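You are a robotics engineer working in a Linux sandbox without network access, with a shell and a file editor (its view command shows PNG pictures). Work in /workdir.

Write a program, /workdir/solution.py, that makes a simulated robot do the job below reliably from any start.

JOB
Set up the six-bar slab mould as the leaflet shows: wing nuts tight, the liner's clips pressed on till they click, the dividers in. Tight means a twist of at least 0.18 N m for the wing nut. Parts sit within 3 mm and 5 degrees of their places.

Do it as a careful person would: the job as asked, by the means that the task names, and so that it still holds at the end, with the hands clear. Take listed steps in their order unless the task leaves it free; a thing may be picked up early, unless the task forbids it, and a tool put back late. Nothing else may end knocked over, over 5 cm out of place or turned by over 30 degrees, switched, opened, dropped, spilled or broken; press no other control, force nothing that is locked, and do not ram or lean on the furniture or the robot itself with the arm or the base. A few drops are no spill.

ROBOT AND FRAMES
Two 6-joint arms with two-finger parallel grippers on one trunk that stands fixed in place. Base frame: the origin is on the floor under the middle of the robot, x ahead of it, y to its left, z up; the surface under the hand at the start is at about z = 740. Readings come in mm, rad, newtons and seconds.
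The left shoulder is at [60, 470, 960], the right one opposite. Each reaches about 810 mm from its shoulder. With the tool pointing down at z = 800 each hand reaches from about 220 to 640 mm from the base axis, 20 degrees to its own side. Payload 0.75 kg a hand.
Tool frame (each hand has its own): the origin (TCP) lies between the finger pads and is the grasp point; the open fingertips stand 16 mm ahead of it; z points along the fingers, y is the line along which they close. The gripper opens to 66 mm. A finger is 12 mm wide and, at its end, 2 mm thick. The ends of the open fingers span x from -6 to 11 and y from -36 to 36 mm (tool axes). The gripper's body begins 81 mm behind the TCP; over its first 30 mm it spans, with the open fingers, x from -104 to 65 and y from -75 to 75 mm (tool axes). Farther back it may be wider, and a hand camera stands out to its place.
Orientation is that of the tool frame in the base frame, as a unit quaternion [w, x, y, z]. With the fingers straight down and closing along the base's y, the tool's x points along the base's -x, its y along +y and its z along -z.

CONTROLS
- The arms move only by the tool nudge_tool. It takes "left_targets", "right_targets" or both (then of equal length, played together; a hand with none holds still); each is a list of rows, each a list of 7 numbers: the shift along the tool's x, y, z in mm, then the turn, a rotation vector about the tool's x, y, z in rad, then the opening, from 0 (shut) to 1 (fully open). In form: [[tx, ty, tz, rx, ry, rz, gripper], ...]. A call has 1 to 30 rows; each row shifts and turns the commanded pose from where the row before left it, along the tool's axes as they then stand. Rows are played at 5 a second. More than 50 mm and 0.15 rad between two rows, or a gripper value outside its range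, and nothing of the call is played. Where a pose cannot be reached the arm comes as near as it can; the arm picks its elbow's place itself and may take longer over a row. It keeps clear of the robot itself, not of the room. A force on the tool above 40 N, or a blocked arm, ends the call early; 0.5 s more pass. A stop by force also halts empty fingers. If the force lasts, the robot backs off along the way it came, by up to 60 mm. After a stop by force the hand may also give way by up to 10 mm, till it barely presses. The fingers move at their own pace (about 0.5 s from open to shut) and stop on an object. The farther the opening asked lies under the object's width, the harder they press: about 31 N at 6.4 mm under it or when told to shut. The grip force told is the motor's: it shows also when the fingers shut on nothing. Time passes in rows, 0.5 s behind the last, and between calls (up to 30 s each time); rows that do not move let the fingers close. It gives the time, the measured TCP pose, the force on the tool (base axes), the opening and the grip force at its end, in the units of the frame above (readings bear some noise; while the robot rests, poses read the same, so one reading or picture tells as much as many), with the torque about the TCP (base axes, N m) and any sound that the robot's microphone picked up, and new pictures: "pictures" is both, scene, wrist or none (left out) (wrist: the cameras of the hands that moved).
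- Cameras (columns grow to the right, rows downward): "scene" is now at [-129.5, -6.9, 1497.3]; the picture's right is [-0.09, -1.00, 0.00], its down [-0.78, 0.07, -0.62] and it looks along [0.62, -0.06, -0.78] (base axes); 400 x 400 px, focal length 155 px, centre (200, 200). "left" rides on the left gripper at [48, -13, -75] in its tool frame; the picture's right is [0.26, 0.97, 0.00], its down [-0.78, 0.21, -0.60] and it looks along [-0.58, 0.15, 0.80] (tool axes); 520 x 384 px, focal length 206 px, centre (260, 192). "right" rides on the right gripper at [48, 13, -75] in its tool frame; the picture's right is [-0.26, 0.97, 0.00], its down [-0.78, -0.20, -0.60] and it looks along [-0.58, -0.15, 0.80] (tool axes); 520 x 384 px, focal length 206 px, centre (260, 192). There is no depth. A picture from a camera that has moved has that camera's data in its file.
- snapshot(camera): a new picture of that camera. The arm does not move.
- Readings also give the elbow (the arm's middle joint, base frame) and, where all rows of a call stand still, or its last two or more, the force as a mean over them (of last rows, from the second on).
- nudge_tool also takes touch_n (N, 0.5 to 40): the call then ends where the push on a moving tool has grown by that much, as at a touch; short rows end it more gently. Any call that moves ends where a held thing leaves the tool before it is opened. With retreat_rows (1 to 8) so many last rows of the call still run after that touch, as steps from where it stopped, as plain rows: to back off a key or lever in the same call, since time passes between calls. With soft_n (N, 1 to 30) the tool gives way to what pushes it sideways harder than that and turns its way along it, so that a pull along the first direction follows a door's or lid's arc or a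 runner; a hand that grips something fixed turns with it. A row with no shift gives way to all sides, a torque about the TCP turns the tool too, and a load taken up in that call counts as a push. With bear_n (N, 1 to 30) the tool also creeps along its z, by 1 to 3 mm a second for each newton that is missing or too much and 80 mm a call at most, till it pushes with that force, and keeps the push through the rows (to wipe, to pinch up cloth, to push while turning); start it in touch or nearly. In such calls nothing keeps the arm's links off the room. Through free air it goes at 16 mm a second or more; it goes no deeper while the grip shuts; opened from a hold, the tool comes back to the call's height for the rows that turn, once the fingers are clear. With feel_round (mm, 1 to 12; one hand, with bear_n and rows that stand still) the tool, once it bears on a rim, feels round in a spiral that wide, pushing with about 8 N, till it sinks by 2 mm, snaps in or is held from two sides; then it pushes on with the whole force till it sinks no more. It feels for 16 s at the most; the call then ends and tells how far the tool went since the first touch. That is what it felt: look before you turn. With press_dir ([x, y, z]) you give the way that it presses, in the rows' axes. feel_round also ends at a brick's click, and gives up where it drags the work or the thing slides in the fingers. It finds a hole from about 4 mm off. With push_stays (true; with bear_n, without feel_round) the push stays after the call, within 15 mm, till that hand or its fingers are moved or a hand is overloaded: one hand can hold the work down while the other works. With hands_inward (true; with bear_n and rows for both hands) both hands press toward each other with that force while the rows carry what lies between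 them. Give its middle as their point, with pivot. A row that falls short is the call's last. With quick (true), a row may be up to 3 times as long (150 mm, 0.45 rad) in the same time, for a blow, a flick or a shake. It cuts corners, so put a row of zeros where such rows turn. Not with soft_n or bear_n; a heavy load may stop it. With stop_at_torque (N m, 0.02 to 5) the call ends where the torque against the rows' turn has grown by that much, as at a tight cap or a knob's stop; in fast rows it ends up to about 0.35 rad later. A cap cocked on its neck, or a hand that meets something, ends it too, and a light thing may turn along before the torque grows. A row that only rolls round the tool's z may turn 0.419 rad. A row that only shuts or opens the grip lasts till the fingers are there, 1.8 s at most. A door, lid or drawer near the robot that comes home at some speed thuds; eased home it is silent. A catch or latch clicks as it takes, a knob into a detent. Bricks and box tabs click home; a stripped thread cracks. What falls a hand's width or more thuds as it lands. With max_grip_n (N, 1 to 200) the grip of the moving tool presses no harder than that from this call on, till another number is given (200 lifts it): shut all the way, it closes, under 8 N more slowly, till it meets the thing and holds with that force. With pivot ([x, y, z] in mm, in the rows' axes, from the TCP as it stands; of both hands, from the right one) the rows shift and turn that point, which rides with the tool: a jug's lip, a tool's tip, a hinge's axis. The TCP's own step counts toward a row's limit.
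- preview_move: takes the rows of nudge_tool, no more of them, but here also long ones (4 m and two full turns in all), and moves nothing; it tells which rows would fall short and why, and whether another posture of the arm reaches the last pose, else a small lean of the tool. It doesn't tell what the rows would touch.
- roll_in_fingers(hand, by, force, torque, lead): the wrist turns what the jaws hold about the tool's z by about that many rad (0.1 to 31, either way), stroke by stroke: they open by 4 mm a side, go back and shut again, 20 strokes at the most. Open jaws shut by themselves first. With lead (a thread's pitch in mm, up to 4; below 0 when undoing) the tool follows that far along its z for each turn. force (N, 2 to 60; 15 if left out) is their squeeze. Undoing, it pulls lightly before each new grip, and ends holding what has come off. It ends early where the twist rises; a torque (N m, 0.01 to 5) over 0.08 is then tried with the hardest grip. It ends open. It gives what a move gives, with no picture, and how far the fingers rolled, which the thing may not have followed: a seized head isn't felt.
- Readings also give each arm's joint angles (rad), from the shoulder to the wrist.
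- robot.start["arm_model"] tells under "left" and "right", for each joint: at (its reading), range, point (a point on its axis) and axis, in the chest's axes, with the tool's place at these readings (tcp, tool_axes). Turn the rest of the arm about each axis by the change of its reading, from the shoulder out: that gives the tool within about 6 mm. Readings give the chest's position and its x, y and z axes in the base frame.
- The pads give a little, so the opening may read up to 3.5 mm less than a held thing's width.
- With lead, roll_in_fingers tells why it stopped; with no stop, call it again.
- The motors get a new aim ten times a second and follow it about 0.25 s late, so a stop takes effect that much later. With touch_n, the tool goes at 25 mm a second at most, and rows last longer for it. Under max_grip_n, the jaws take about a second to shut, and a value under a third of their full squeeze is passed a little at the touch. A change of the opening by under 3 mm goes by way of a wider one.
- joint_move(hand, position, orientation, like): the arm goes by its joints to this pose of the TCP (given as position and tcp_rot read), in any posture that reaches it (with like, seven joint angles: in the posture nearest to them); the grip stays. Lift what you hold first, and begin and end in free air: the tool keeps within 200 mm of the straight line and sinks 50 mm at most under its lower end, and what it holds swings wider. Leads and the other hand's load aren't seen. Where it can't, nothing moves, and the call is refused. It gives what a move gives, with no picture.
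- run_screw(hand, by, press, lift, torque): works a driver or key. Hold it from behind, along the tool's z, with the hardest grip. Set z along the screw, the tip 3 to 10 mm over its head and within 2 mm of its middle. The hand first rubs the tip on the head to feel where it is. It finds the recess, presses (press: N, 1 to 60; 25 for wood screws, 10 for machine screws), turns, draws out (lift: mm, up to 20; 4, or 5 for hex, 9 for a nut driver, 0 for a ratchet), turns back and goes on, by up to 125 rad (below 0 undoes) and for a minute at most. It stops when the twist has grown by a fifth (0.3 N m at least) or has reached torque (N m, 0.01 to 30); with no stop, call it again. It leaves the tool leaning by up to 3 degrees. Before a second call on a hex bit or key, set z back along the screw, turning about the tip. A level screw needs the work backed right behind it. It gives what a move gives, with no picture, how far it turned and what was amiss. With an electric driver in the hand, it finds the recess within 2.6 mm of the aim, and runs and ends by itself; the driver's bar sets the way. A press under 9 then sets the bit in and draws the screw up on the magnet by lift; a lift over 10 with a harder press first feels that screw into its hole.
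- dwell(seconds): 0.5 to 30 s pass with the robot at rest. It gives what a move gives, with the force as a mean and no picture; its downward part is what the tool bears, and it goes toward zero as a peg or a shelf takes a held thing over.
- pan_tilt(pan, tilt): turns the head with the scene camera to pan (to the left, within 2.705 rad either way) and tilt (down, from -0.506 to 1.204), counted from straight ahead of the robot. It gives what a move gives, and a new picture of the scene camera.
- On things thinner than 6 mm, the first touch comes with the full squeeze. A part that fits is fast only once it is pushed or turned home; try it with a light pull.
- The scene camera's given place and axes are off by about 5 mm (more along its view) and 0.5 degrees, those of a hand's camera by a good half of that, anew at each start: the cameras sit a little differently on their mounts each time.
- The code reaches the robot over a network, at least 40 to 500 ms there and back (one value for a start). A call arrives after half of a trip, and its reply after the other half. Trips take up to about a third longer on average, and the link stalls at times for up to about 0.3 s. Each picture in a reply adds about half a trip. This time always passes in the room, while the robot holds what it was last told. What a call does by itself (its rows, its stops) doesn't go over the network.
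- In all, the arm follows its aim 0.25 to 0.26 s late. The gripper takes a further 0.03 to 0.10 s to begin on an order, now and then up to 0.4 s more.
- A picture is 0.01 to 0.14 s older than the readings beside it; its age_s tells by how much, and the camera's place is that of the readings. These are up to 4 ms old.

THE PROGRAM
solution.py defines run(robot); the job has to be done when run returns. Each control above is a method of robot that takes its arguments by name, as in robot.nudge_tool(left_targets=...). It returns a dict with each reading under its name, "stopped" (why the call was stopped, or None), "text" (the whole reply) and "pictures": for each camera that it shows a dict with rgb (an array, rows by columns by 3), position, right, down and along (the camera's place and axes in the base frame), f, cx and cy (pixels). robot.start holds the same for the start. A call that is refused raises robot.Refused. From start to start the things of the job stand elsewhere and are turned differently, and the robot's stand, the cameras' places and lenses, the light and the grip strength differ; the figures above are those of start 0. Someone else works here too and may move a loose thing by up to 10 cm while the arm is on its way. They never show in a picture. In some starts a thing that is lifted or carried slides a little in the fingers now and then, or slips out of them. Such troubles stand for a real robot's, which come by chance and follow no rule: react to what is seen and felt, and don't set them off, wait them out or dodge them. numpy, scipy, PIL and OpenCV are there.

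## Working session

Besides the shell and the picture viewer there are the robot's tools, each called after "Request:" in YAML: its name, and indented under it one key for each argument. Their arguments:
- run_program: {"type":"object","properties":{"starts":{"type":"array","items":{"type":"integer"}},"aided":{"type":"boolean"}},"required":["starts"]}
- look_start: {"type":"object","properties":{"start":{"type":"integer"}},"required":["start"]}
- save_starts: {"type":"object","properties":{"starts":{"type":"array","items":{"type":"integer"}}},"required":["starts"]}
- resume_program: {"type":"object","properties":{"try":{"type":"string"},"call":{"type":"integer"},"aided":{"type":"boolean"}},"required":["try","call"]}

Start 0 reads:
time: 0.0
left_position: [323.4, 143.5, 1001.8]
left_tcp_rot: [-0.007, 0.001, 1.0, 0.009]
left_force: [0.4, -0.2, 1.0]
left_ft_torque: [-0.05, -0.02, 0.02]
left_grip_width: 66.0
left_grip_force: 0.1
left_joint angles: [0.892, 0.23, 0.0, 1.464, 0.0, 1.471, 0.89]
left_elbow: [139.1, 371.9, 1238.0]
right_position: [274.6, -88.6, 1066.0]
right_tcp_rot: [-0.006, -0.002, 1.0, -0.01]
right_force: [-0.7, 0.7, -0.4]
right_ft_torque: [0.01, 0.01, 0.02]
right_grip_width: 66.0
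right_grip_force: 0.0
right_joint angles: [1.058, 0.297, 0.0, 1.155, 0.002, 1.714, 1.052]
right_elbow: [131.0, -344.1, 1230.1]
chest position: [0.2, 0.1, 959.9]
chest axes: [[1.0, 0.0, 0.0], [0.0, 1.0, 0.0], [0.0, 0.0, 1.0]]
head pan, tilt: [-0.089, 0.899]
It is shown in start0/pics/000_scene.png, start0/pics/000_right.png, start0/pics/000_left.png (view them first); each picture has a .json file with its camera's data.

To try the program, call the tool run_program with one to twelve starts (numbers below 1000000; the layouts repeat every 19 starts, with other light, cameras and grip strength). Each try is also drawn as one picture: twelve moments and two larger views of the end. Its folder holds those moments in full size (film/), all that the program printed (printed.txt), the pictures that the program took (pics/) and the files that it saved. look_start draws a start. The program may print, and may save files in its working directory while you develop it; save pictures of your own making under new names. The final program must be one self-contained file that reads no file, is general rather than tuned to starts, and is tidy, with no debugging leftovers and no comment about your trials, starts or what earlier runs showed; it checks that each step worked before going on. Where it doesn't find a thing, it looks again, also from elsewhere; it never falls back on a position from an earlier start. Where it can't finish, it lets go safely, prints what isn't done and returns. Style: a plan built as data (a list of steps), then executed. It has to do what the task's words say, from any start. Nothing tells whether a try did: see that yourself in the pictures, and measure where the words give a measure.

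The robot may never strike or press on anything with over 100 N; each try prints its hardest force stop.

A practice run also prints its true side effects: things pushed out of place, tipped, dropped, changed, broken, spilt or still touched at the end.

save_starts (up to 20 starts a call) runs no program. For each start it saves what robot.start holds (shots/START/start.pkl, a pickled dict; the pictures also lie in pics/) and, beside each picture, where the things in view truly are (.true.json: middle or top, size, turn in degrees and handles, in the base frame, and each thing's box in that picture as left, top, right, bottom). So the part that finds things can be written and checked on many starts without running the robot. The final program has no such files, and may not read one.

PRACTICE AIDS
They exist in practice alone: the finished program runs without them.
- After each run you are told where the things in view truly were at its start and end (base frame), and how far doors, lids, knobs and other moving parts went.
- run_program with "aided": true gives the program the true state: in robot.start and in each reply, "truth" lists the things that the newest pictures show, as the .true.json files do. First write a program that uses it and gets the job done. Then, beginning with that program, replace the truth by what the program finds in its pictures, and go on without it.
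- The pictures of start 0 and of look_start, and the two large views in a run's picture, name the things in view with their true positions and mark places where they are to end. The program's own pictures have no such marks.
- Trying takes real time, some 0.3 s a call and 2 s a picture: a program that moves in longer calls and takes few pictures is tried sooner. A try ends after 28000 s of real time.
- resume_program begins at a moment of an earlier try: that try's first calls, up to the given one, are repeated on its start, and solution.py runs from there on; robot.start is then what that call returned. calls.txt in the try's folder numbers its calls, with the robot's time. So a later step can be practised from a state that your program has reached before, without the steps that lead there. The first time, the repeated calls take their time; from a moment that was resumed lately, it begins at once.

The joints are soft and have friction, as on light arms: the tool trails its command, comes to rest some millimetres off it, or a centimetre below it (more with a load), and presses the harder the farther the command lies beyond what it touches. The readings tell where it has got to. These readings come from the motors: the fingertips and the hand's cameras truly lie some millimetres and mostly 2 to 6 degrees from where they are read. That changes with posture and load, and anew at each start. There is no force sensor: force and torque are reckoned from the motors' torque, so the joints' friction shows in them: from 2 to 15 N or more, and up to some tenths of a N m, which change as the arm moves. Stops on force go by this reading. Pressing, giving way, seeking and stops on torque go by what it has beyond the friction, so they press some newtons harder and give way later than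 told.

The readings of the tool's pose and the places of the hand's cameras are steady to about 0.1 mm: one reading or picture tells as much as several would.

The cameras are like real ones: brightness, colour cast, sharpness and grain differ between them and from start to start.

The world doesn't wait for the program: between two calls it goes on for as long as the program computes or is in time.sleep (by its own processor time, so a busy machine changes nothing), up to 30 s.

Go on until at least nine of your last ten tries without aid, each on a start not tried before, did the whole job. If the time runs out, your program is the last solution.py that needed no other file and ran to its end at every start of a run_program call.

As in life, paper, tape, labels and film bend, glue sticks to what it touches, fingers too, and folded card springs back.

```bash
cd /workdir; ls -laR . | head -50; cat start0/pics/*.json; nproc; free -g
```

```text
.:
total 16
drwxr-xr-x  4 agent agent 4096 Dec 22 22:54 .
drwxr-xr-x 22 root  root  4096 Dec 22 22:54 ..
drwxr-xr-x  2 agent agent 4096 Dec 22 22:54 pics
drwxr-xr-x  3 agent agent 4096 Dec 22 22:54 start0

./pics:
total 8
drwxr-xr-x 2 agent agent 4096 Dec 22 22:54 .
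drwxr-xr-x 4 agent agent 4096 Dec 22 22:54 ..

./start0:
total 12
drwxr-xr-x 3 agent agent 4096 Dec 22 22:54 .
drwxr-xr-x 4 agent agent 4096 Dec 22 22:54 ..
drwxr-xr-x 2 agent agent 4096 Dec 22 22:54 pics

./start0/pics:
total 820
drwxr-xr-x 2 agent agent   4096 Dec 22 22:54 .
drwxr-xr-x 3 agent agent   4096 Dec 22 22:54 ..
-rw-r--r-- 1 agent agent    194 Jan  1  1970 000_left.json
-rw-r--r-- 1 agent agent 263549 Jan  1  1970 000_left.png
-rw-r--r-- 1 agent agent    197 Jan  1  1970 000_right.json
-rw-r--r-- 1 agent agent 281146 Jan  1  1970 000_right.png
-rw-r--r-- 1 agent agent    196 Jan  1  1970 000_scene.json
-rw-r--r-- 1 agent agent 267630 Jan  1  1970 000_scene.png
{"position": [276.7, 128.8, 1077.0], "right": [-0.253, 0.9672, 0.0212], "down": [0.7851, 0.1925, 0.5888], "along": [0.5654, 0.1656, -0.808], "f": 205.7, "cx": 260.0, "cy": 192.0, "age_s": 0.043}{"position": [227.3, -75.1, 1140.7], "right": [0.2527, 0.9673, -0.0215], "down": [0.7836, -0.1916, 0.591], "along": [0.5675, -0.1663, -0.8064], "f": 205.7, "cx": 260.0, "cy": 192.0, "age_s": 0.047}{"position": [-129.5, -6.9, 1497.3], "right": [-0.0884, -0.9961, 0.0], "down": [-0.7795, 0.0692, -0.6225], "along": [0.6201, -0.055, -0.7826], "f": 155.1, "cx": 200.0, "cy": 200.0, "age_s": 0.045}2
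               total        used        free      shared  buff/cache   available
Mem:               3           0           3           0           0           3
Swap:              0           0           0
```

View /workdir/start0/pics/000_scene.png

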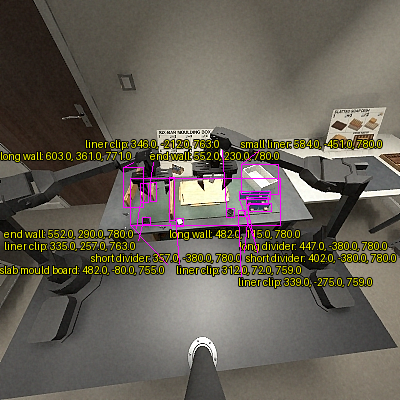

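View /workdir/start0/pics/000_right.png

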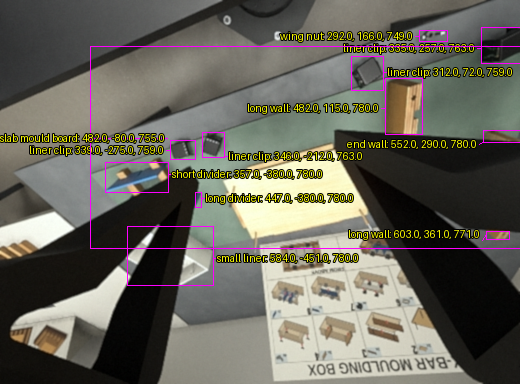

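View /workdir/start0/pics/000_left.png

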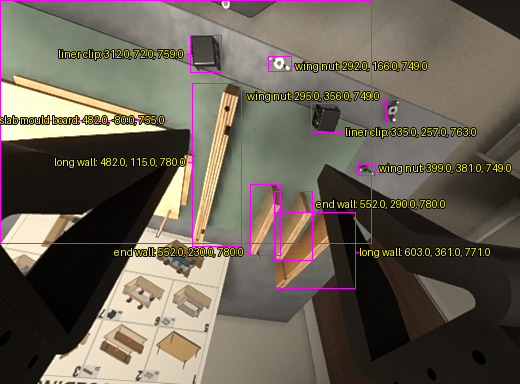

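Request:
save_starts:
  starts: [0,1,2,3,4,5,6,7,8,9,10,11,12,13,14,15,16,17,18]

```text
shots/0: start.pkl, pics/000_scene.true.json, pics/000_right.true.json, pics/000_left.true.json
shots/1: start.pkl, pics/000_scene.true.json, pics/000_right.true.json, pics/000_left.true.json
shots/2: start.pkl, pics/000_scene.true.json, pics/000_right.true.json, pics/000_left.true.json
shots/3: start.pkl, pics/000_scene.true.json, pics/000_right.true.json, pics/000_left.true.json
shots/4: start.pkl, pics/000_scene.true.json, pics/000_right.true.json, pics/000_left.true.json
shots/5: start.pkl, pics/000_scene.true.json, pics/000_right.true.json, pics/000_left.true.json
shots/6: start.pkl, pics/000_scene.true.json, pics/000_right.true.json, pics/000_left.true.json
shots/7: start.pkl, pics/000_scene.true.json, pics/000_right.true.json, pics/000_left.true.json
shots/8: start.pkl, pics/000_scene.true.json, pics/000_right.true.json, pics/000_left.true.json
shots/9: start.pkl, pics/000_scene.true.json, pics/000_right.true.json, pics/000_left.true.json
shots/10: start.pkl, pics/000_scene.true.json, pics/000_right.true.json, pics/000_left.true.json
shots/11: start.pkl, pics/000_scene.true.json, pics/000_right.true.json, pics/000_left.true.json
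shots/12: start.pkl, pics/000_scene.true.json, pics/000_right.true.json, pics/000_left.true.json
shots/13: start.pkl, pics/000_scene.true.json, pics/000_right.true.json, pics/000_left.true.json
shots/14: start.pkl, pics/000_scene.true.json, pics/000_right.true.json, pics/000_left.true.json
shots/15: start.pkl, pics/000_scene.true.json, pics/000_right.true.json, pics/000_left.true.json
shots/16: start.pkl, pics/000_scene.true.json, pics/000_right.true.json, pics/000_left.true.json
shots/17: start.pkl, pics/000_scene.true.json, pics/000_right.true.json, pics/000_left.true.json
shots/18: start.pkl, pics/000_scene.true.json, pics/000_right.true.json, pics/000_left.true.json
```

Request:
look_start:
  start: 1

```text
time: 0.0
left_position: [455.8, 324.5, 998.9]
left_tcp_rot: [-0.011, 0.001, 1.0, 0.004]
left_force: [-0.3, -0.7, -0.1]
left_ft_torque: [0.04, -0.01, 0.0]
left_grip_width: 66.0
left_grip_force: 0.0
left_joint angles: [0.353, 0.239, 0.0, 1.463, 0.0, 1.464, 0.349]
left_elbow: [180.9, 426.0, 1237.2]
right_position: [343.7, -74.3, 982.3]
right_tcp_rot: [-0.007, -0.004, 1.0, -0.01]
right_force: [-0.4, -0.1, 0.0]
right_ft_torque: [-0.01, 0.04, 0.01]
right_grip_width: 66.0
right_grip_force: 0.0
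right_joint angles: [0.948, 0.482, 0.0, 1.143, 0.002, 1.539, 0.941]
right_elbow: [171.8, -314.0, 1198.1]
chest position: [-0.1, -0.1, 960.0]
chest axes: [[1.0, 0.0, 0.0], [0.0, 1.0, 0.0], [0.0, 0.0, 1.0]]
head pan, tilt: [-0.058, 0.998]
pictures: runs/002_start1/pics/000_scene.png, runs/002_start1/pics/000_right.png, runs/002_start1/pics/000_left.png
```

```bash
cd /workdir; ls -R shots/0 runs; cat shots/0/pics/000_scene.true.json; echo; python3 -c "
import pickle
d=pickle.load(open('shots/0/start.pkl','rb'))
for k,v in d.items():
    if k=='pictures': print({c:{kk:(vv.shape if kk=='rgb' else vv) for kk,vv in p.items()} for c,p in v.items()})
    else: print(k,':',v)
"; python3 -c "import cv2,scipy,numpy,sys;print(cv2.__version__,scipy.__version__,numpy.__version__,sys.version)"; pip list 2>/dev/null
```

```text
runs:
002_start1

runs/002_start1:
pics

runs/002_start1/pics:
000_left.json
000_left.png
000_right.json
000_right.png
000_scene.json
000_scene.png

shots/0:
pics
start.pkl

shots/0/pics:
000_left.json
000_left.png
000_left.true.json
000_right.json
000_right.png
000_right.true.json
000_scene.json
000_scene.png
000_scene.true.json
{"time_s": 0.0, "things": [{"name": "long wall", "centre": [482.0, 115.0, 780.0], "size": [290.0, 18.0, 62.0], "yaw": 0.0, "tilt": 0, "foot_top_z": [749.0, 811.0], "box": [169, 177, 174, 220]}, {"name": "end wall", "centre": [552.0, 230.0, 780.0], "size": [141.0, 12.0, 62.0], "yaw": 0.0, "tilt": 0, "foot_top_z": [749.0, 811.0], "box": [150, 182, 156, 201]}, {"name": "long wall", "centre": [603.0, 361.0, 771.0], "size": [290.0, 18.0, 62.0], "yaw": 172.0, "tilt": 0, "foot_top_z": [740.0, 802.0], "box": [123, 167, 143, 207]}, {"name": "end wall", "centre": [552.0, 290.0, 780.0], "size": [141.0, 12.0, 62.0], "yaw": 0.0, "tilt": 0, "foot_top_z":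 [749.0, 811.0], "box": [140, 183, 148, 202]}, {"name": "small liner", "centre": [584.0, -451.0, 780.0], "size": [188.0, 128.0, 62.0], "yaw": -159.0, "tilt": 0, "foot_top_z": [749.0, 811.0], "box": [241, 164, 278, 194]}, {"name": "long divider", "centre": [447.0, -380.0, 780.0], "size": [178.0, 3.0, 56.0], "yaw": -90.0, "tilt": 0, "foot_top_z": [752.0, 808.0], "box": [239, 191, 270, 199]}, {"name": "short divider", "centre": [402.0, -380.0, 780.0], "size": [118.0, 3.0, 56.0], "yaw": -90.0, "tilt": 0, "foot_top_z": [752.0, 808.0], "box": [246, 197, 268, 204]}, {"name": "short divider", "centre": [357.0, -380.0, 780.0], "size": [118.0, 3.0, 56.0], "yaw": -90.0, "tilt": 0, "foot_top_z": [752.0, 808.0], "box": [248, 203, 271, 211]}, {"name": "wing nut", "centre": [295.0, 356.0, 749.0], "size": [35.0, 13.0, 18.0], "yaw": 29.0, "tilt": 0, "foot_top_z": [740.0, 758.0]}, {"name": "wing nut", "centre": [399.0, 381.0, 749.0], "size": [35.0, 13.0, 18.0], "yaw": -94.0, "tilt": 0, "foot_top_z": [740.0, 758.0]}, {"name": "wing nut", "centre": [292.0, 166.0, 749.0], "size": [35.0, 13.0, 18.0], "yaw": -96.0, "tilt": 0, "foot_top_z": [740.0, 758.0]}, {"name": "liner clip", "centre": [335.0, 257.0, 763.0], "size": [32.0, 32.0, 29.0], "yaw": -168.0, "tilt": 0, "foot_top_z": [749.0, 778.0], "box": [142, 217, 150, 224]}, {"name": "liner clip", "centre": [312.0, 72.0, 759.0], "size": [32.0, 32.0, 29.0], "yaw": 20.0, "tilt": 19, "foot_top_z": [740.0, 778.0], "box": [176, 218, 183, 226]}, {"name": "liner clip", "centre": [339.0, -275.0, 759.0], "size": [32.0, 32.0, 29.0], "yaw": 85.0, "tilt": 17, "foot_top_z": [740.0, 777.0], "box": [238, 210, 245, 216]}, {"name": "liner clip", "centre": [346.0, -212.0, 763.0], "size": [32.0, 32.0, 29.0], "yaw": 142.0, "tilt": 0, "foot_top_z": [749.0, 778.0], "box":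 [226, 208, 234, 217]}, {"name": "slab mould board", "centre": [482.0, -80.0, 755.0], "size": [850.0, 300.0, 30.0], "yaw": -90.0, "tilt": 0, "foot_top_z": [740.0, 770.0], "box": [130, 178, 280, 225]}]}
stopped : None
text : time: 0.0
left_position: [323.4, 143.5, 1001.8]
left_tcp_rot: [-0.007, 0.001, 1.0, 0.009]
left_force: [0.4, -0.2, 1.0]
left_ft_torque: [-0.05, -0.02, 0.02]
left_grip_width: 66.0
left_grip_force: 0.1
left_joint angles: [0.892, 0.23, 0.0, 1.464, 0.0, 1.471, 0.89]
left_elbow: [139.1, 371.9, 1238.0]
right_position: [274.6, -88.6, 1066.0]
right_tcp_rot: [-0.006, -0.002, 1.0, -0.01]
right_force: [-0.7, 0.7, -0.4]
right_ft_torque: [0.01, 0.01, 0.02]
right_grip_width: 66.0
right_grip_force: 0.0
right_joint angles: [1.058, 0.297, 0.0, 1.155, 0.002, 1.714, 1.052]
right_elbow: [131.0, -344.1, 1230.1]
chest position: [0.2, 0.1, 959.9]
chest axes: [[1.0, 0.0, 0.0], [0.0, 1.0, 0.0], [0.0, 0.0, 1.0]]
head pan, tilt: [-0.089, 0.899]
time : 0.0
left_position : [323.4, 143.5, 1001.8]
left_tcp_rot : [-0.007, 0.001, 1.0, 0.009]
left_force : [0.4, -0.2, 1.0]
left_ft_torque : [-0.05, -0.02, 0.02]
left_grip_width : 66.0
left_grip_force : 0.1
left_joint angles : [0.892, 0.23, 0.0, 1.464, 0.0, 1.471, 0.89]
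left_elbow : [139.1, 371.9, 1238.0]
right_position : [274.6, -88.6, 1066.0]
right_tcp_rot : [-0.006, -0.002, 1.0, -0.01]
right_force : [-0.7, 0.7, -0.4]
right_ft_torque : [0.01, 0.01, 0.02]
right_grip_width : 66.0
right_grip_force : 0.0
right_joint angles : [1.058, 0.297, 0.0, 1.155, 0.002, 1.714, 1.052]
right_elbow : [131.0, -344.1, 1230.1]
chest position : [0.2, 0.1, 959.9]
chest axes : [[1.0, 0.0, 0.0], [0.0, 1.0, 0.0], [0.0, 0.0, 1.0]]
head pan, tilt : [-0.089, 0.899]
{'scene': {'position': array([-129.5,   -6.9, 1497.3]), 'right': array([-0.0884, -0.9961,  0.    ]), 'down': array([-0.7795,  0.0692, -0.6225]), 'along': array([ 0.6201, -0.055 , -0.7826]), 'f': 155.1, 'cx': 200.0, 'cy': 200.0, 'age_s': 0.045, 'rgb': (400, 400, 3)}, 'right': {'position': array([ 227.3,  -75.1, 1140.7]), 'right': array([ 0.2527,  0.9673, -0.0215]), 'down': array([ 0.7836, -0.1916,  0.591 ]), 'along': array([ 0.5675, -0.1663, -0.8064]), 'f': 205.7, 'cx': 260.0, 'cy': 192.0, 'age_s': 0.047, 'rgb': (384, 520, 3)}, 'left': {'position': array([ 276.7,  128.8, 1077. ]), 'right': array([-0.253 ,  0.9672,  0.0212]), 'down': array([0.7851, 0.1925, 0.5888]), 'along': array([ 0.5654,  0.1656, -0.808 ]), 'f': 205.7, 'cx': 260.0, 'cy': 192.0, 'age_s': 0.043, 'rgb': (384, 520, 3)}}
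arm_model : {'left': {'at': [0.89186, 0.23073, 0.0, 1.46346, 0.0007, 1.47079, 0.88925], 'range': [[-3.05433, 3.05433], [-1.81514, 1.22173], [0.0, 0.0], [0.03491, 3.10669], [-3.05433, 3.05433], [-1.8326, 2.19911], [-3.05433, 3.05433]], 'point': [[60.0, 470.0, -48.0], [60.0, 470.0, 0.0], [60.0, 470.0, 0.0], [139.5, 371.5, 278.4], [264.1, 217.0, 253.8], [326.4, 139.8, 241.5], [324.8, 141.7, 136.8]], 'axis': [[0.0, 0.0, -1.0], [0.7782, 0.628, 0.0], [0.0, 0.0, 0.0], [0.7782, 0.628, 0.0], [-0.6232, 0.7723, 0.1231], [0.7782, 0.628, -0.0008], [0.0153, -0.0178, 0.9997]], 'slides': [False, False, False, False, False, False, False], 'tcp': [323.4, 143.4, 41.8], 'tool_axes': [[-0.9999, 0.0015, 0.0146], [0.0018, 0.9998, 0.0178], [-0.0145, 0.0178, -0.9997]]}, 'right': {'at': [1.05732, 0.29601, 0.0, 1.15454, 0.00157, 1.71409, 1.05226], 'range': [[-3.05433, 3.05433], [-1.81514, 1.22173], [0.0, 0.0], [0.03491, 3.10669], [-3.05433, 3.05433], [-1.8326, 2.19911], [-3.05433, 3.05433]], 'point': [[60.0, -470.0, -48.1], [60.0, -470.0, 0.0], [60.0, -470.0, 0.0], [131.0, -344.2, 269.6], [228.5, -171.2, 293.6], [277.3, -84.7, 305.6], [275.9, -86.8, 200.9]], 'axis': [[0.0, 0.0, 1.0], [-0.871, 0.4912, 0.0], [0.0, 0.0, 0.0], [-0.871, 0.4912, 0.0], [0.4877, 0.8648, 0.12], [-0.8711, 0.491, 0.0015], [-0.0126, -0.0193, -0.9997]], 'slides': [False, False, False, False, False, False, False], 'tcp': [274.8, -88.6, 105.9], 'tool_axes': [[-0.9999, -0.0043, 0.0119], [-0.0045, 0.9998, -0.0192], [-0.0118, -0.0193, -0.9997]]}}
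4.12.0 1.16.1 2.3.5 3.13.15 (main, Aug  5 2026, 12:25:43) [GCC 15.3.0]
```

```bash
cd /workdir; mkdir -p v; python3 -c "
import cv2,numpy as np
ims=[]
for s in range(12):
    im=cv2.imread(f'shots/{s}/pics/000_scene.png')
    im=im[100:260,90:310]
    ims.append(cv2.resize(im,None,fx=2.5,fy=2.5,interpolation=cv2.INTER_CUBIC))
cv2.imwrite('v/a.png',np.vstack([np.hstack(ims[i*3:i*3+3]) for i in range(4)]))
im=cv2.imread('shots/0/pics/000_right.png');im2=cv2.imread('shots/0/pics/000_left.png')
cv2.imwrite('v/b.png',cv2.resize(np.hstack([im2[::-1,::-1],im[::-1,::-1]]),None,fx=1.8,fy=1.8,interpolation=cv2.INTER_CUBIC))
"
python3 - <<'E'
import json
for s in range(19):
    d=json.load(open(f'/workdir/shots/{s}/pics/000_scene.true.json'))
    print(s,'|'.join(f"{t['name'][:6]}{t['name'].split()[-1][:1]} {t['centre'][0]:.0f},{t['centre'][1]:.0f},{t['centre'][2]:.0f},{t['yaw']:.0f},{t['tilt']}" for t in d['things']))
E
```

```text
0 long ww 482,115,780,0,0|end waw 552,230,780,0,0|long ww 603,361,771,172,0|end waw 552,290,780,0,0|small l 584,-451,780,-159,0|long dd 447,-380,780,-90,0|short d 402,-380,780,-90,0|short d 357,-380,780,-90,0|wing nn 295,356,749,29,0|wing nn 399,381,749,-94,0|wing nn 292,166,749,-96,0|liner c 335,257,763,-168,0|liner c 312,72,759,20,19|liner c 339,-275,759,85,17|liner c 346,-212,763,142,0|slab mb 482,-80,755,-90,0
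1 long ww 532,165,780,0,0|end waw 602,280,780,0,0|long ww 625,209,780,-2,0|end waw 602,340,780,0,0|small l 671,-388,780,113,0|long dd 497,-330,780,-90,0|short d 452,-330,780,-90,0|short d 407,-330,780,-90,0|wing nn 345,127,749,58,0|wing nn 498,433,749,-60,0|wing nn 345,64,749,151,0|wing nn 442,439,749,131,0|liner c 364,302,759,-127,17|liner c 387,17,759,-77,17|liner c 379,-175,759,-51,17|liner c 535,-356,763,-70,0
2 long ww 482,215,780,0,0|end waw 552,330,780,0,0|long ww 539,500,771,165,0|end waw 552,390,780,0,0|small l 578,-376,780,119,0|long dd 447,-280,780,-90,0|short d 402,-280,780,-90,0|short d 357,-280,780,-90,0|wing nn 356,63,758,91,0|wing nn 304,227,749,-3,0|wing nn 631,265,758,90,0|wing nn 357,487,749,-127,0|liner c 352,367,763,148,0|liner c 303,-133,754,-62,0|liner c 596,-177,763,-36,0|liner c 295,-221,754,85,0
3 long ww 532,165,780,0,0|end waw 602,280,780,0,0|long ww 653,446,754,-171,95|end waw 602,340,780,0,0|small l 618,-415,780,96,0|long dd 497,-330,780,-90,0|short d 452,-330,780,-90,0|short d 407,-330,780,-90,0|wing nn 457,315,758,-119,0|wing nn 569,308,758,6,0|wing nn 397,95,758,-157,0|liner c 480,222,763,-135,0|liner c 358,41,754,-174,0|liner c 417,-107,763,-41,0|liner c 364,-246,759,64,17|slab mb 532,-30,755,-90,0
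4 long ww 432,165,780,0,0|end waw 502,280,780,0,0|long ww 374,241,780,3,0|end waw 502,340,780,0,0|small l 576,-370,780,-175,0|long dd 397,-330,780,-90,0|short d 352,-330,780,-90,0|short d 307,-330,780,-90,0|wing nn 485,494,749,100,0|wing nn 474,405,752,-104,44|wing nn 528,393,758,-5,0|wing nn 363,388,758,30,0|liner c 314,-128,763,177,0|liner c 267,-11,759,165,17|liner c 262,80,754,-1,0|liner c 261,-297,754,-5,0
5 long ww 482,215,780,0,0|end waw 552,330,780,0,0|long ww 482,270,780,0,0|end waw 552,390,780,0,0|small l 629,-352,780,17,0|long dd 447,-280,780,-90,0|short d 402,-280,780,-90,0|short d 357,-280,780,-90,0|wing nn 478,444,758,150,0|wing nn 602,427,758,-101,0|wing nn 544,530,749,-2,0|wing nn 356,322,758,-135,0|liner c 306,394,754,110,0|liner c 388,159,763,-21,0|liner c 417,317,763,53,0|liner c 307,-89,754,66,0
6 long ww 492,278,780,-2,0|end waw 552,330,780,0,0|long ww 503,494,771,2,0|end waw 552,390,780,0,0|small l 626,-320,780,106,0|long dd 447,-280,780,-90,0|short d 402,-280,780,-90,0|short d 357,-280,780,-90,0|wing nn 470,429,758,-38,0|wing nn 315,462,749,36,0|wing nn 320,319,751,-168,22|wing nn 402,376,758,-150,0|liner c 545,219,763,-178,0|liner c 305,102,754,-67,0|liner c 330,-140,759,75,17|slab mb 482,20,755,-90,0
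7 long ww 532,215,780,0,0|end waw 602,330,780,0,0|long ww 532,270,780,0,0|end waw 602,390,780,0,0|small l 677,-330,780,-134,0|long dd 497,-280,780,-90,0|short d 452,-280,780,-90,0|short d 407,-280,780,-90,0|wing nn 356,376,749,91,0|wing nn 544,424,758,147,0|wing nn 644,430,758,-169,0|liner c 354,109,754,10,0|liner c 366,-118,759,-90,17|liner c 355,-232,754,7,0|liner c 438,140,763,-3,0|slab mb 532,20,755,-90,0
8 long ww 482,215,780,0,0|end waw 552,330,780,0,0|long ww 482,270,780,0,0|end waw 552,390,780,0,0|small l 590,-333,780,0,0|long dd 447,-280,780,-90,0|short d 402,-280,780,-90,0|short d 357,-280,780,-90,0|wing nn 678,279,749,-39,0|wing nn 334,360,758,19,0|wing nn 609,459,749,-135,0|liner c 340,153,763,56,0|liner c 317,-98,759,149,17|liner c 416,-159,763,80,0|liner c 356,92,763,-77,0|slab mb 482,20,755,-90,0
9 long ww 482,215,780,0,0|end waw 552,330,780,0,0|long ww 482,270,780,0,0|end waw 552,390,780,0,0|small l 539,-241,780,-88,0|long dd 447,-280,780,-90,0|short d 402,-280,780,-90,0|short d 357,-280,780,-90,0|wing nn 439,374,758,-45,0|wing nn 399,167,758,90,0|wing nn 585,499,749,57,0|liner c 309,149,754,-75,0|liner c 315,53,759,165,21|liner c 370,-43,763,-92,0|liner c 314,-94,754,-177,0|slab mb 482,20,755,-90,0
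10 long ww 532,215,780,0,0|end waw 602,330,780,0,0|long ww 532,270,780,0,0|end waw 602,390,780,0,0|small l 597,-315,780,-105,0|long dd 497,-280,780,-90,0|short d 452,-280,780,-90,0|short d 407,-280,780,-90,0|wing nn 479,403,758,84,0|wing nn 639,486,749,-70,0|wing nn 428,469,746,-176,90|liner c 399,-83,763,-38,0|liner c 356,-147,754,-96,0|liner c 415,-163,763,92,0|liner c 355,-284,754,107,0|slab mb 532,20,755,-90,0
11 long ww 482,215,780,0,0|end waw 552,330,780,0,0|long ww 482,270,780,0,0|end waw 552,390,780,0,0|small l 559,-302,780,-73,0|long dd 447,-280,780,-90,0|short d 402,-280,780,-90,0|short d 357,-280,780,-90,0|wing nn 385,350,758,167,0|wing nn 428,431,758,-115,0|wing nn 323,457,749,12,0|liner c 346,-144,763,12,0|liner c 356,135,763,-61,0|liner c 297,-282,754,-77,0|liner c 300,-56,754,111,0|slab mb 482,20,755,-90,0
12 long ww 432,165,780,0,0|end waw 502,280,780,0,0|long ww 432,220,780,0,0|end waw 502,340,780,0,0|small l 539,-387,780,144,0|long dd 397,-330,780,-90,0|short d 352,-330,780,-90,0|short d 307,-330,780,-90,0|wing nn 430,485,749,-77,0|wing nn 367,457,749,-28,0|wing nn 394,328,758,-145,0|wing nn 484,392,758,-41,0|liner c 308,113,763,-166,0|liner c 296,319,763,47,0|liner c 249,-376,754,-24,0|liner c 258,-45,754,71,0
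13 long ww 482,215,780,0,0|end waw 552,330,780,0,0|long ww 482,270,780,0,0|end waw 552,390,780,0,0|small l 610,-296,780,-13,0|long dd 447,-280,780,-90,0|short d 402,-280,780,-90,0|short d 357,-280,780,-90,0|wing nn 296,434,749,-51,0|wing nn 337,345,758,84,0|wing nn 427,458,749,40,0|wing nn 320,506,749,-99,0|liner c 323,122,759,67,17|liner c 298,11,754,154,0|liner c 302,-316,754,-15,0|liner c 379,-42,763,68,0
14 long ww 482,165,780,0,0|end waw 552,280,780,0,0|long ww 482,220,780,0,0|end waw 552,340,780,0,0|small l 583,-362,780,146,0|long dd 447,-330,780,-90,0|short d 402,-330,780,-90,0|short d 357,-330,780,-90,0|wing nn 361,303,758,169,0|wing nn 393,55,758,-165,0|wing nn 481,390,758,17,0|liner c 320,66,759,104,17|liner c 299,-151,754,-154,0|liner c 363,-205,763,92,0|liner c 366,-63,763,-151,0|slab mb 482,-30,755,-90,0
15 long ww 432,265,780,0,0|end waw 502,380,780,0,0|long ww 432,320,780,0,0|end waw 502,440,780,0,0|small l 525,-317,780,147,0|long dd 397,-230,780,-90,0|short d 352,-230,780,-90,0|short d 307,-230,780,-90,0|wing nn 575,519,749,54,0|wing nn 449,567,749,-176,0|wing nn 326,185,758,115,0|liner c 380,460,763,-104,0|liner c 554,-136,763,142,0|liner c 317,35,763,90,0|liner c 496,-150,763,-21,0|slab mb 432,70,755,-90,0
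16 long ww 482,165,780,0,0|end waw 552,280,780,0,0|long ww 524,223,780,176,0|end waw 552,340,780,0,0|small l 595,-417,780,136,0|long dd 447,-330,780,-90,0|short d 402,-330,780,-90,0|short d 357,-330,780,-90,0|wing nn 650,414,749,92,0|wing nn 447,386,758,-178,0|wing nn 535,371,758,15,0|wing nn 385,126,758,-150,0|liner c 316,340,754,180,0|liner c 339,-35,763,176,0|liner c 321,74,759,113,17|liner c 368,-224,763,167,0
17 long ww 482,115,780,0,0|end waw 552,230,780,0,0|long ww 482,170,780,0,0|end waw 552,290,780,0,0|small l 548,-409,780,80,0|long dd 447,-380,780,-90,0|short d 402,-380,780,-90,0|short d 357,-380,780,-90,0|wing nn 390,288,758,146,0|wing nn 634,356,749,-19,0|wing nn 333,237,758,-102,0|wing nn 395,392,749,3,0|liner c 333,-33,759,114,17|liner c 301,68,754,21,0|liner c 305,-248,754,-64,0|liner c 310,-332,754,-36,0
18 long ww 482,215,780,0,0|end waw 552,330,780,0,0|long ww 482,270,780,0,0|end waw 552,390,780,0,0|small l 590,-320,780,178,0|long dd 447,-280,780,-90,0|short d 402,-280,780,-90,0|short d 357,-280,780,-90,0|wing nn 499,459,746,-150,90|wing nn 296,124,749,-108,0|wing nn 530,548,749,137,0|liner c 358,45,763,-55,0|liner c 303,223,754,-101,0|liner c 571,-154,763,-88,0|liner c 601,-201,763,84,0|mould b 522,20,791,-90,0
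```

View /workdir/v/a.png

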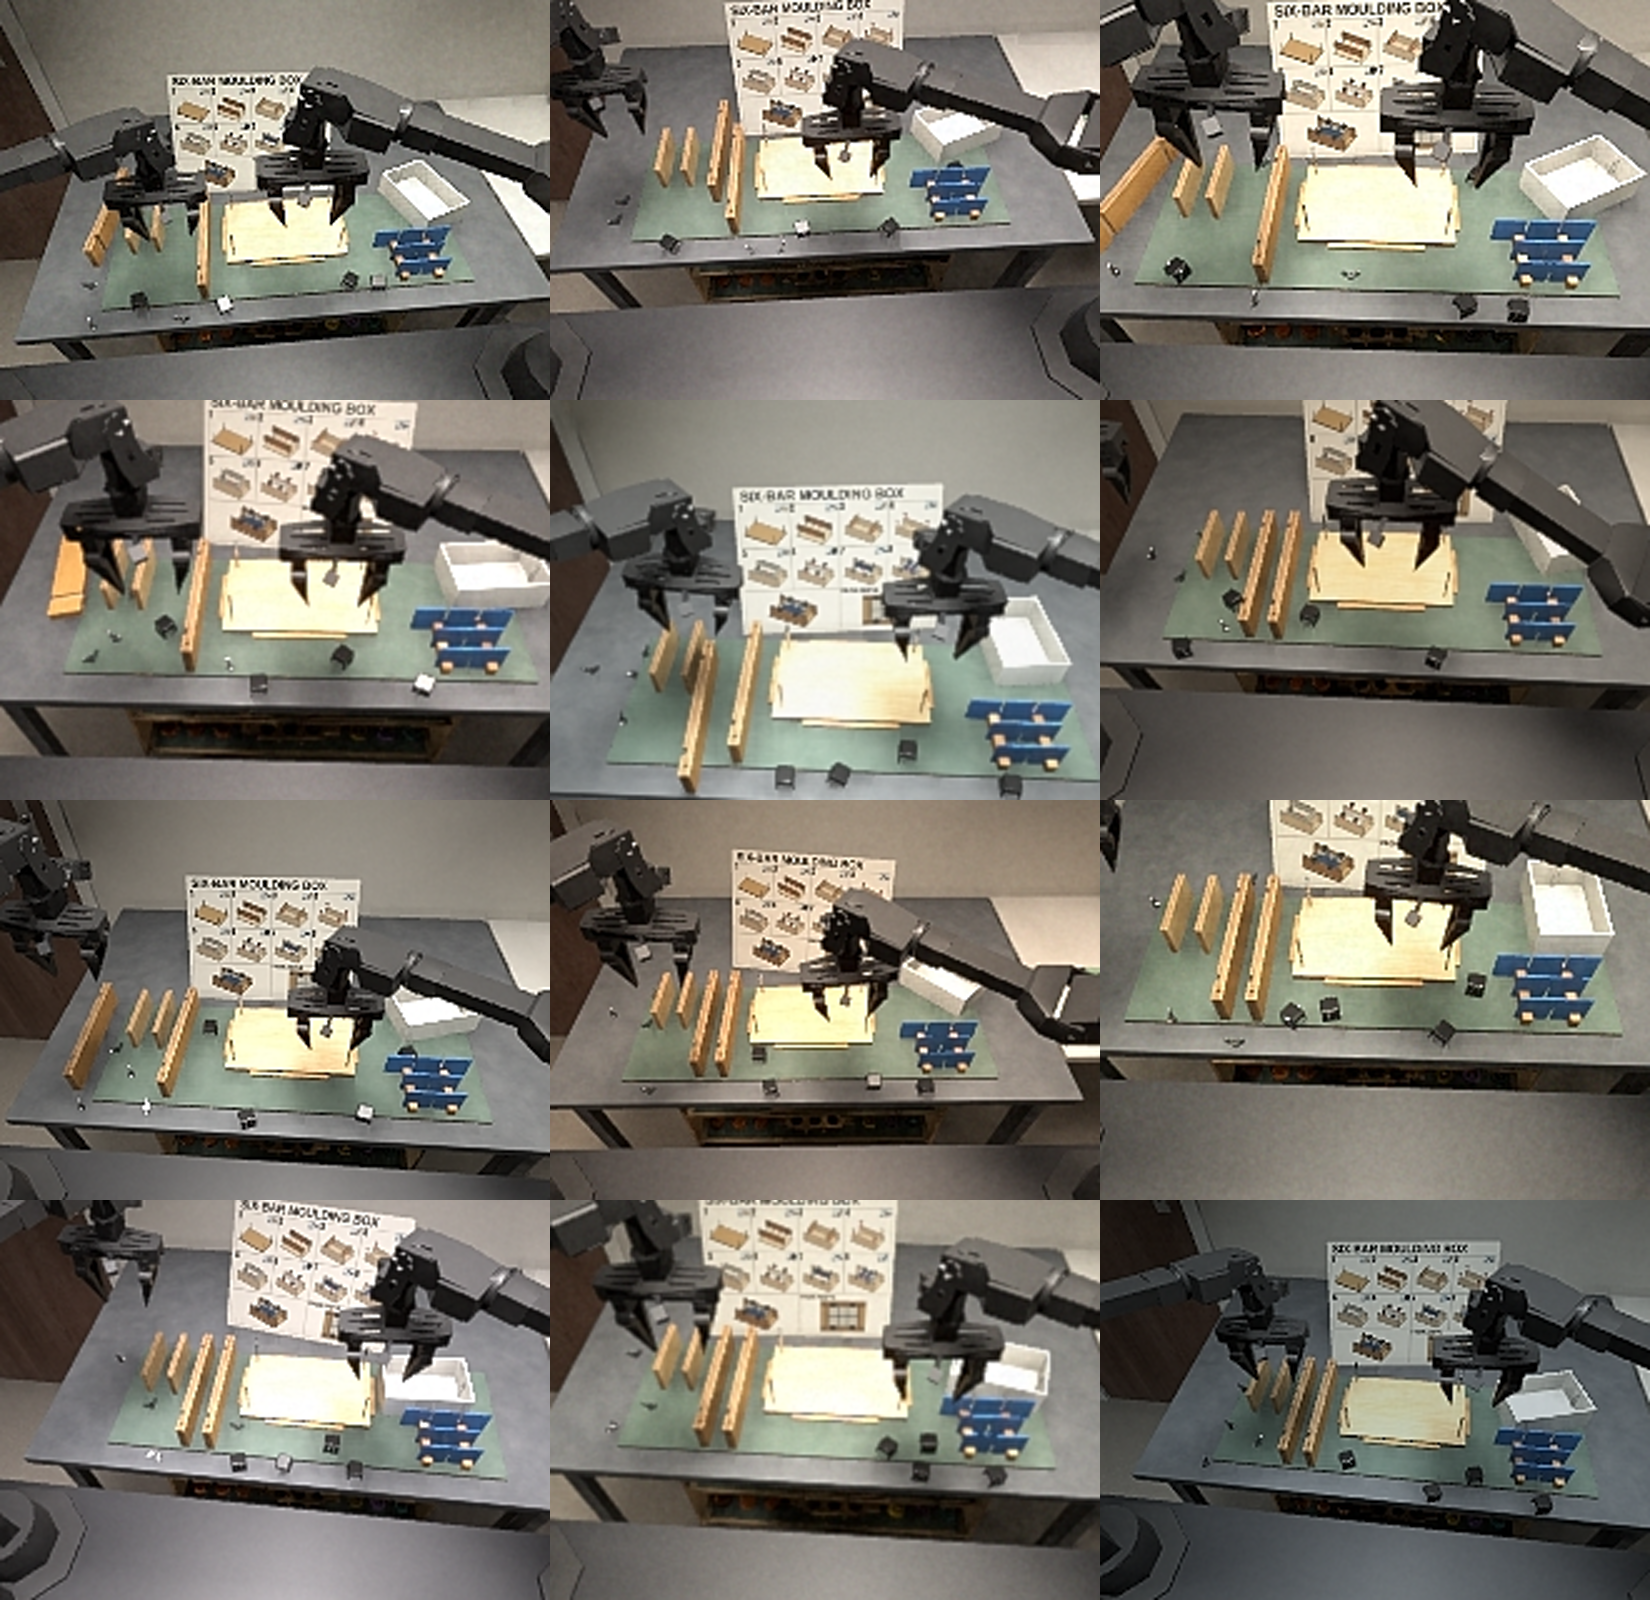

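View /workdir/v/b.png

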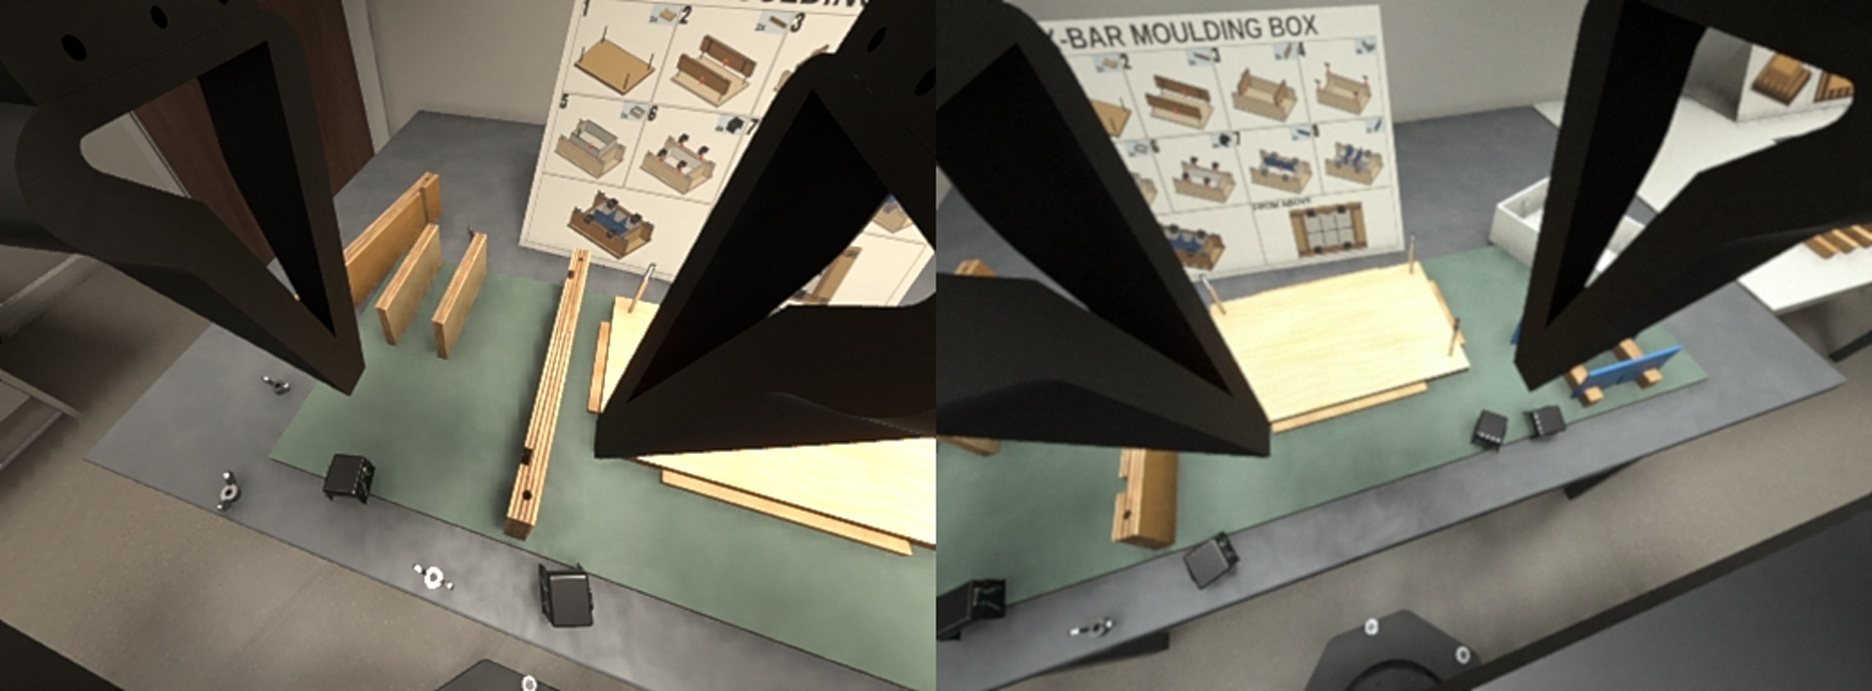

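```bash
cd /workdir; cat > solution.py <<'E'
import numpy as np, pickle, time, os
from scipy.spatial.transform import Rotation as Rot
def Rq(q): return Rot.from_quat([q[1],q[2],q[3],q[0]]).as_matrix()
def qR(R):
    q=Rot.from_matrix(R).as_quat(); return [q[3],q[0],q[1],q[2]]
DOWN=np.diag([-1.,1,-1])
def ori(yaw=0,pitch=0):
    return Rot.from_euler('z',yaw,degrees=True).as_matrix()@Rot.from_euler('y',-pitch,degrees=True).as_matrix()@DOWN
def run(robot):
    print(os.getcwd(), os.listdir('.'), os.cpu_count())
    print([m for m in dir(robot) if not m.startswith('_')])
    log=[robot.start]
    def jm(h,p,R):
        try:
            r=robot.joint_move(hand=h,position=list(map(float,p)),orientation=list(map(float,qR(R))))
            print('JM',h,p,'\n',r['text'])
        except robot.Refused as e:
            print('refused',h,p,e); return
        r=robot.snapshot(camera=h); log.append(r); print(r['text'])
    jm('left',[330,330,1000],ori(0,0))
    jm('right',[560,-80,980],ori(0,30))
    jm('right',[620,-150,1000],ori(0,35))
    jm('right',[620,-10,1000],ori(0,35))
    jm('right',[620,-150,900],ori(0,35))
    jm('right',[620,-10,900],ori(0,35))
    jm('right',[620,-150,830],ori(0,30))
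    jm('right',[620,-10,830],ori(0,30))
    jm('right',[480,-80,950],ori(0,-20))
    jm('right',[350,-380,880],ori(0,0))
    jm('right',[520,-450,900],ori(0,0))
    jm('left',[330,115,870],ori(0,0))
    jm('left',[292,166,800],ori(0,0))
    jm('left',[335,257,820],ori(0,0))
    jm('left',[480,260,900],ori(0,0))
    pickle.dump(log,open('log.pkl','wb'))
E
```

```text
(no output)
```

Request:
run_program:
  starts: [0]
  aided: true

```text
start 0: the program ran to its end; ended at 20 s after 26 calls; force stops 0; side effects: none; picture: runs/003_start0/film.png
truly, at the start (base frame, mm): long wall middle [482.0, 115.0, 780.0], turned 0.0 degrees; end wall middle [552.0, 230.0, 780.0], turned 0.0 degrees; long wall middle [603.0, 361.0, 771.0], turned 172.0 degrees; end wall middle [552.0, 290.0, 780.0], turned 0.0 degrees; small liner middle [584.0, -451.0, 780.0], turned -159.0 degrees; long divider middle [447.0, -380.0, 780.0], turned -90.0 degrees; short divider middle [402.0, -380.0, 780.0], turned -90.0 degrees; short divider middle [357.0, -380.0, 780.0], turned -90.0 degrees; wing nut middle [295.0, 356.0, 749.0], turned 29.0 degrees; wing nut middle [399.0, 381.0, 749.0], turned -94.0 degrees; wing nut middle [292.0, 166.0, 749.0], turned -96.0 degrees; liner clip middle [335.0, 257.0, 763.0], turned -168.0 degrees; liner clip middle [312.0, 72.0, 759.0], turned 20.0 degrees; liner clip middle [339.0, -275.0, 759.0], turned 85.0 degrees; liner clip middle [346.0, -212.0, 763.0], turned 142.0 degrees; slab mould board middle [482.0, -80.0, 755.0], turned -90.0 degrees
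truly, at the end (base frame, mm): long wall middle [482.0, 115.0, 780.0], turned 0.0 degrees; end wall middle [552.0, 230.0, 780.0], turned 0.0 degrees; long wall middle [603.0, 361.0, 771.0], turned 172.0 degrees; end wall middle [552.0, 290.0, 780.0], turned 0.0 degrees; small liner middle [584.0, -451.0, 780.0], turned -159.0 degrees; long divider middle [447.0, -380.0, 780.0], turned -90.0 degrees; short divider middle [402.0, -380.0, 780.0], turned -90.0 degrees; short divider middle [357.0, -380.0, 780.0], turned -90.0 degrees; wing nut middle [692.0, 262.0, 749.0], turned -133.0 degrees; wing nut middle [399.0, 381.0, 749.0], turned -94.0 degrees; liner clip middle [335.0, 257.0, 763.0], turned -168.0 degrees; liner clip middle [312.0, 72.0, 759.0], turned 19.0 degrees; liner clip middle [339.0, -275.0, 759.0], turned 85.0 degrees; liner clip middle [346.0, -212.0, 763.0], turned 142.0 degrees; mould base middle [544.0, -143.0, 797.0], turned -115.0 degrees; slab mould board middle [482.0, -80.0, 755.0], turned -90.0 degrees
, 0.0, 1.524, -0.003, 1.197, 0.049]
right_elbow: [242.0, -461.0, 1206.0]
chest position: [0.2, 0.1, 959.9]
chest axes: [[1.0, 0.0, 0.0], [0.0, 1.0, 0.0], [0.0, 0.0, 1.0]]
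head pan, tilt: [-0.089, 0.899]
taken
JM left [292, 166, 800] 
 time: 16.4
left_position: [289.8, 169.4, 789.8]
left_tcp_rot: [-0.009, 0.001, 1.0, 0.011]
left_force: [3.3, -4.1, -2.3]
left_ft_torque: [0.04, 0.02, -0.01]
left_grip_width: 66.0
left_grip_force: 0.1
left_joint angles: [0.918, 0.428, 0.0, 1.96, 0.002, 0.782, 0.913]
left_elbow: [169.0, 327.9, 1208.1]
right_position: [514.6, -449.2, 891.3]
right_tcp_rot: [-0.01, 0.001, 1.0, -0.002]
right_force: [-4.7, 0.4, -1.5]
right_ft_torque: [-0.03, -0.06, -0.05]
right_grip_width: 66.0
right_grip_force: 0.1
right_joint angles: [0.047, 0.442, 0.0, 1.524, -0.002, 1.197, 0.047]
right_elbow: [242.0, -461.0, 1206.0]
chest position: [0.2, 0.1, 959.9]
chest axes: [[1.0, 0.0, 0.0], [0.0, 1.0, 0.0], [0.0, 0.0, 1.0]]
head pan, tilt: [-0.089, 0.899]
taken
JM left [335, 257, 820] 
 time: 17.9
left_position: [331.6, 257.9, 811.7]
left_tcp_rot: [-0.01, -0.001, 1.0, 0.007]
left_force: [3.4, -2.9, -1.8]
left_ft_torque: [0.04, 0.03, 0.04]
left_grip_width: 66.0
left_grip_force: 0.0
left_joint angles: [0.663, 0.295, 0.0, 2.093, 0.002, 0.78, 0.661]
left_elbow: [174.0, 381.0, 1229.9]
right_position: [515.1, -449.2, 891.5]
right_tcp_rot: [-0.009, 0.001, 1.0, -0.002]
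right_force: [-4.1, 0.1, -1.2]
right_ft_torque: [0.02, -0.08, 0.0]
right_grip_width: 66.0
right_grip_force: 0.0
right_joint angles: [0.047, 0.442, 0.0, 1.522, -0.002, 1.197, 0.047]
right_elbow: [242.0, -461.0, 1206.0]
chest position: [0.2, 0.1, 959.9]
chest axes: [[1.0, 0.0, 0.0], [0.0, 1.0, 0.0], [0.0, 0.0, 1.0]]
head pan, tilt: [-0.089, 0.899]
taken
JM left [480, 260, 900] 
 time: 19.9
left_position: [474.0, 260.5, 891.8]
left_tcp_rot: [-0.01, 0.001, 1.0, 0.004]
left_force: [-5.2, 1.5, -0.2]
left_ft_torque: [-0.04, -0.02, 0.04]
left_grip_width: 66.0
left_grip_force: 0.1
left_joint angles: [0.468, 0.469, 0.0, 1.473, 0.0, 1.22, 0.466]
left_elbow: [229.0, 385.0, 1200.9]
right_position: [515.3, -449.3, 891.6]
right_tcp_rot: [-0.009, 0.001, 1.0, -0.002]
right_force: [-4.8, 0.7, -0.2]
right_ft_torque: [-0.02, -0.05, -0.06]
right_grip_width: 66.0
right_grip_force: 0.1
right_joint angles: [0.047, 0.442, 0.0, 1.522, -0.002, 1.197, 0.047]
right_elbow: [242.0, -462.2, 1206.0]
chest position: [0.2, 0.1, 959.9]
chest axes: [[1.0, 0.0, 0.0], [0.0, 1.0, 0.0], [0.0, 0.0, 1.0]]
head pan, tilt: [-0.089, 0.899]
taken
```

```bash
cd /workdir; ls -R runs/003_start0; cat runs/003_start0/calls.txt; head -5 runs/003_start0/printed.txt; grep -E "JM|refused|_position" runs/003_start0/printed.txt | head -80
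```

```text
runs/003_start0:
calls.txt
film
film.png
log.pkl
pics
printed.txt
solution.py

runs/003_start0/film:
00_0s.png
01_0s.png
02_5s.png
03_5s.png
04_5s.png
05_11s.png
06_11s.png
07_16s.png
08_16s.png
09_16s.png
10_20s.png
11_20s.png

runs/003_start0/pics:
000_left.json
000_left.png
000_right.json
000_right.png
000_scene.json
000_scene.png
002_left.json
002_left.png
004_right.json
004_right.png
006_right.json
006_right.png
010_right.json
010_right.png
013_right.json
013_right.png
018_right.json
018_right.png
020_right.json
020_right.png
022_left.json
022_left.png
025_left.json
025_left.png
027_left.json
027_left.png
029_left.json
029_left.png
1 1.4 s joint_move
2 1.6 s snapshot
3 3.2 s joint_move
4 3.4 s snapshot
5 4.6 s joint_move
6 4.8 s snapshot
7 6.3 s joint_move
8 6.5 s snapshot
9 7.9 s joint_move
10 8.1 s snapshot
11 10.9 s joint_move
12 11.1 s snapshot
13 12.9 s joint_move
14 13.1 s snapshot
15 14.8 s joint_move
16 15.0 s snapshot
17 16.4 s joint_move
18 16.6 s snapshot
19 17.9 s joint_move
20 18.1 s snapshot
21 19.9 s joint_move
22 20.1 s snapshot
/workdir/runs/003_start0 ['.link', 'solution.py', 'printed.txt', 'pics'] 2
['Refused', 'start']
JM left [330, 330, 1000] 
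 time: 1.4
left_position: [330.0, 328.5, 994.7]
JM left [330, 330, 1000] 
left_position: [330.0, 328.5, 994.7]
right_position: [274.2, -89.2, 1066.0]
JM right [560, -80, 980] 
left_position: [329.6, 328.8, 994.4]
right_position: [557.6, -83.0, 965.8]
JM right [620, -150, 1000] 
left_position: [329.5, 329.0, 994.3]
right_position: [622.9, -155.7, 973.6]
refused right [620, -10, 1000] it found no way there; nothing moved
JM right [620, -150, 900] 
left_position: [329.3, 328.9, 994.2]
right_position: [619.5, -152.5, 892.6]
refused right [620, -10, 900] it found no way there; nothing moved
JM right [620, -150, 830] 
left_position: [329.2, 329.0, 994.1]
right_position: [612.0, -151.4, 816.0]
refused right [620, -10, 830] it found no way there; nothing moved
refused right [480, -80, 950] it found no way there; nothing moved
JM right [350, -380, 880] 
left_position: [329.0, 329.2, 994.0]
right_position: [348.8, -378.9, 874.7]
JM right [520, -450, 900] 
left_position: [328.9, 329.4, 994.0]
right_position: [513.7, -449.2, 891.7]
JM left [330, 115, 870] 
left_position: [325.9, 121.7, 862.3]
right_position: [514.3, -449.2, 891.2]
JM left [292, 166, 800] 
left_position: [289.8, 169.4, 789.8]
right_position: [514.6, -449.2, 891.3]
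JM left [335, 257, 820] 
left_position: [331.6, 257.9, 811.7]
right_position: [515.1, -449.2, 891.5]
JM left [480, 260, 900] 
left_position: [474.0, 260.5, 891.8]
right_position: [515.3, -449.3, 891.6]
```

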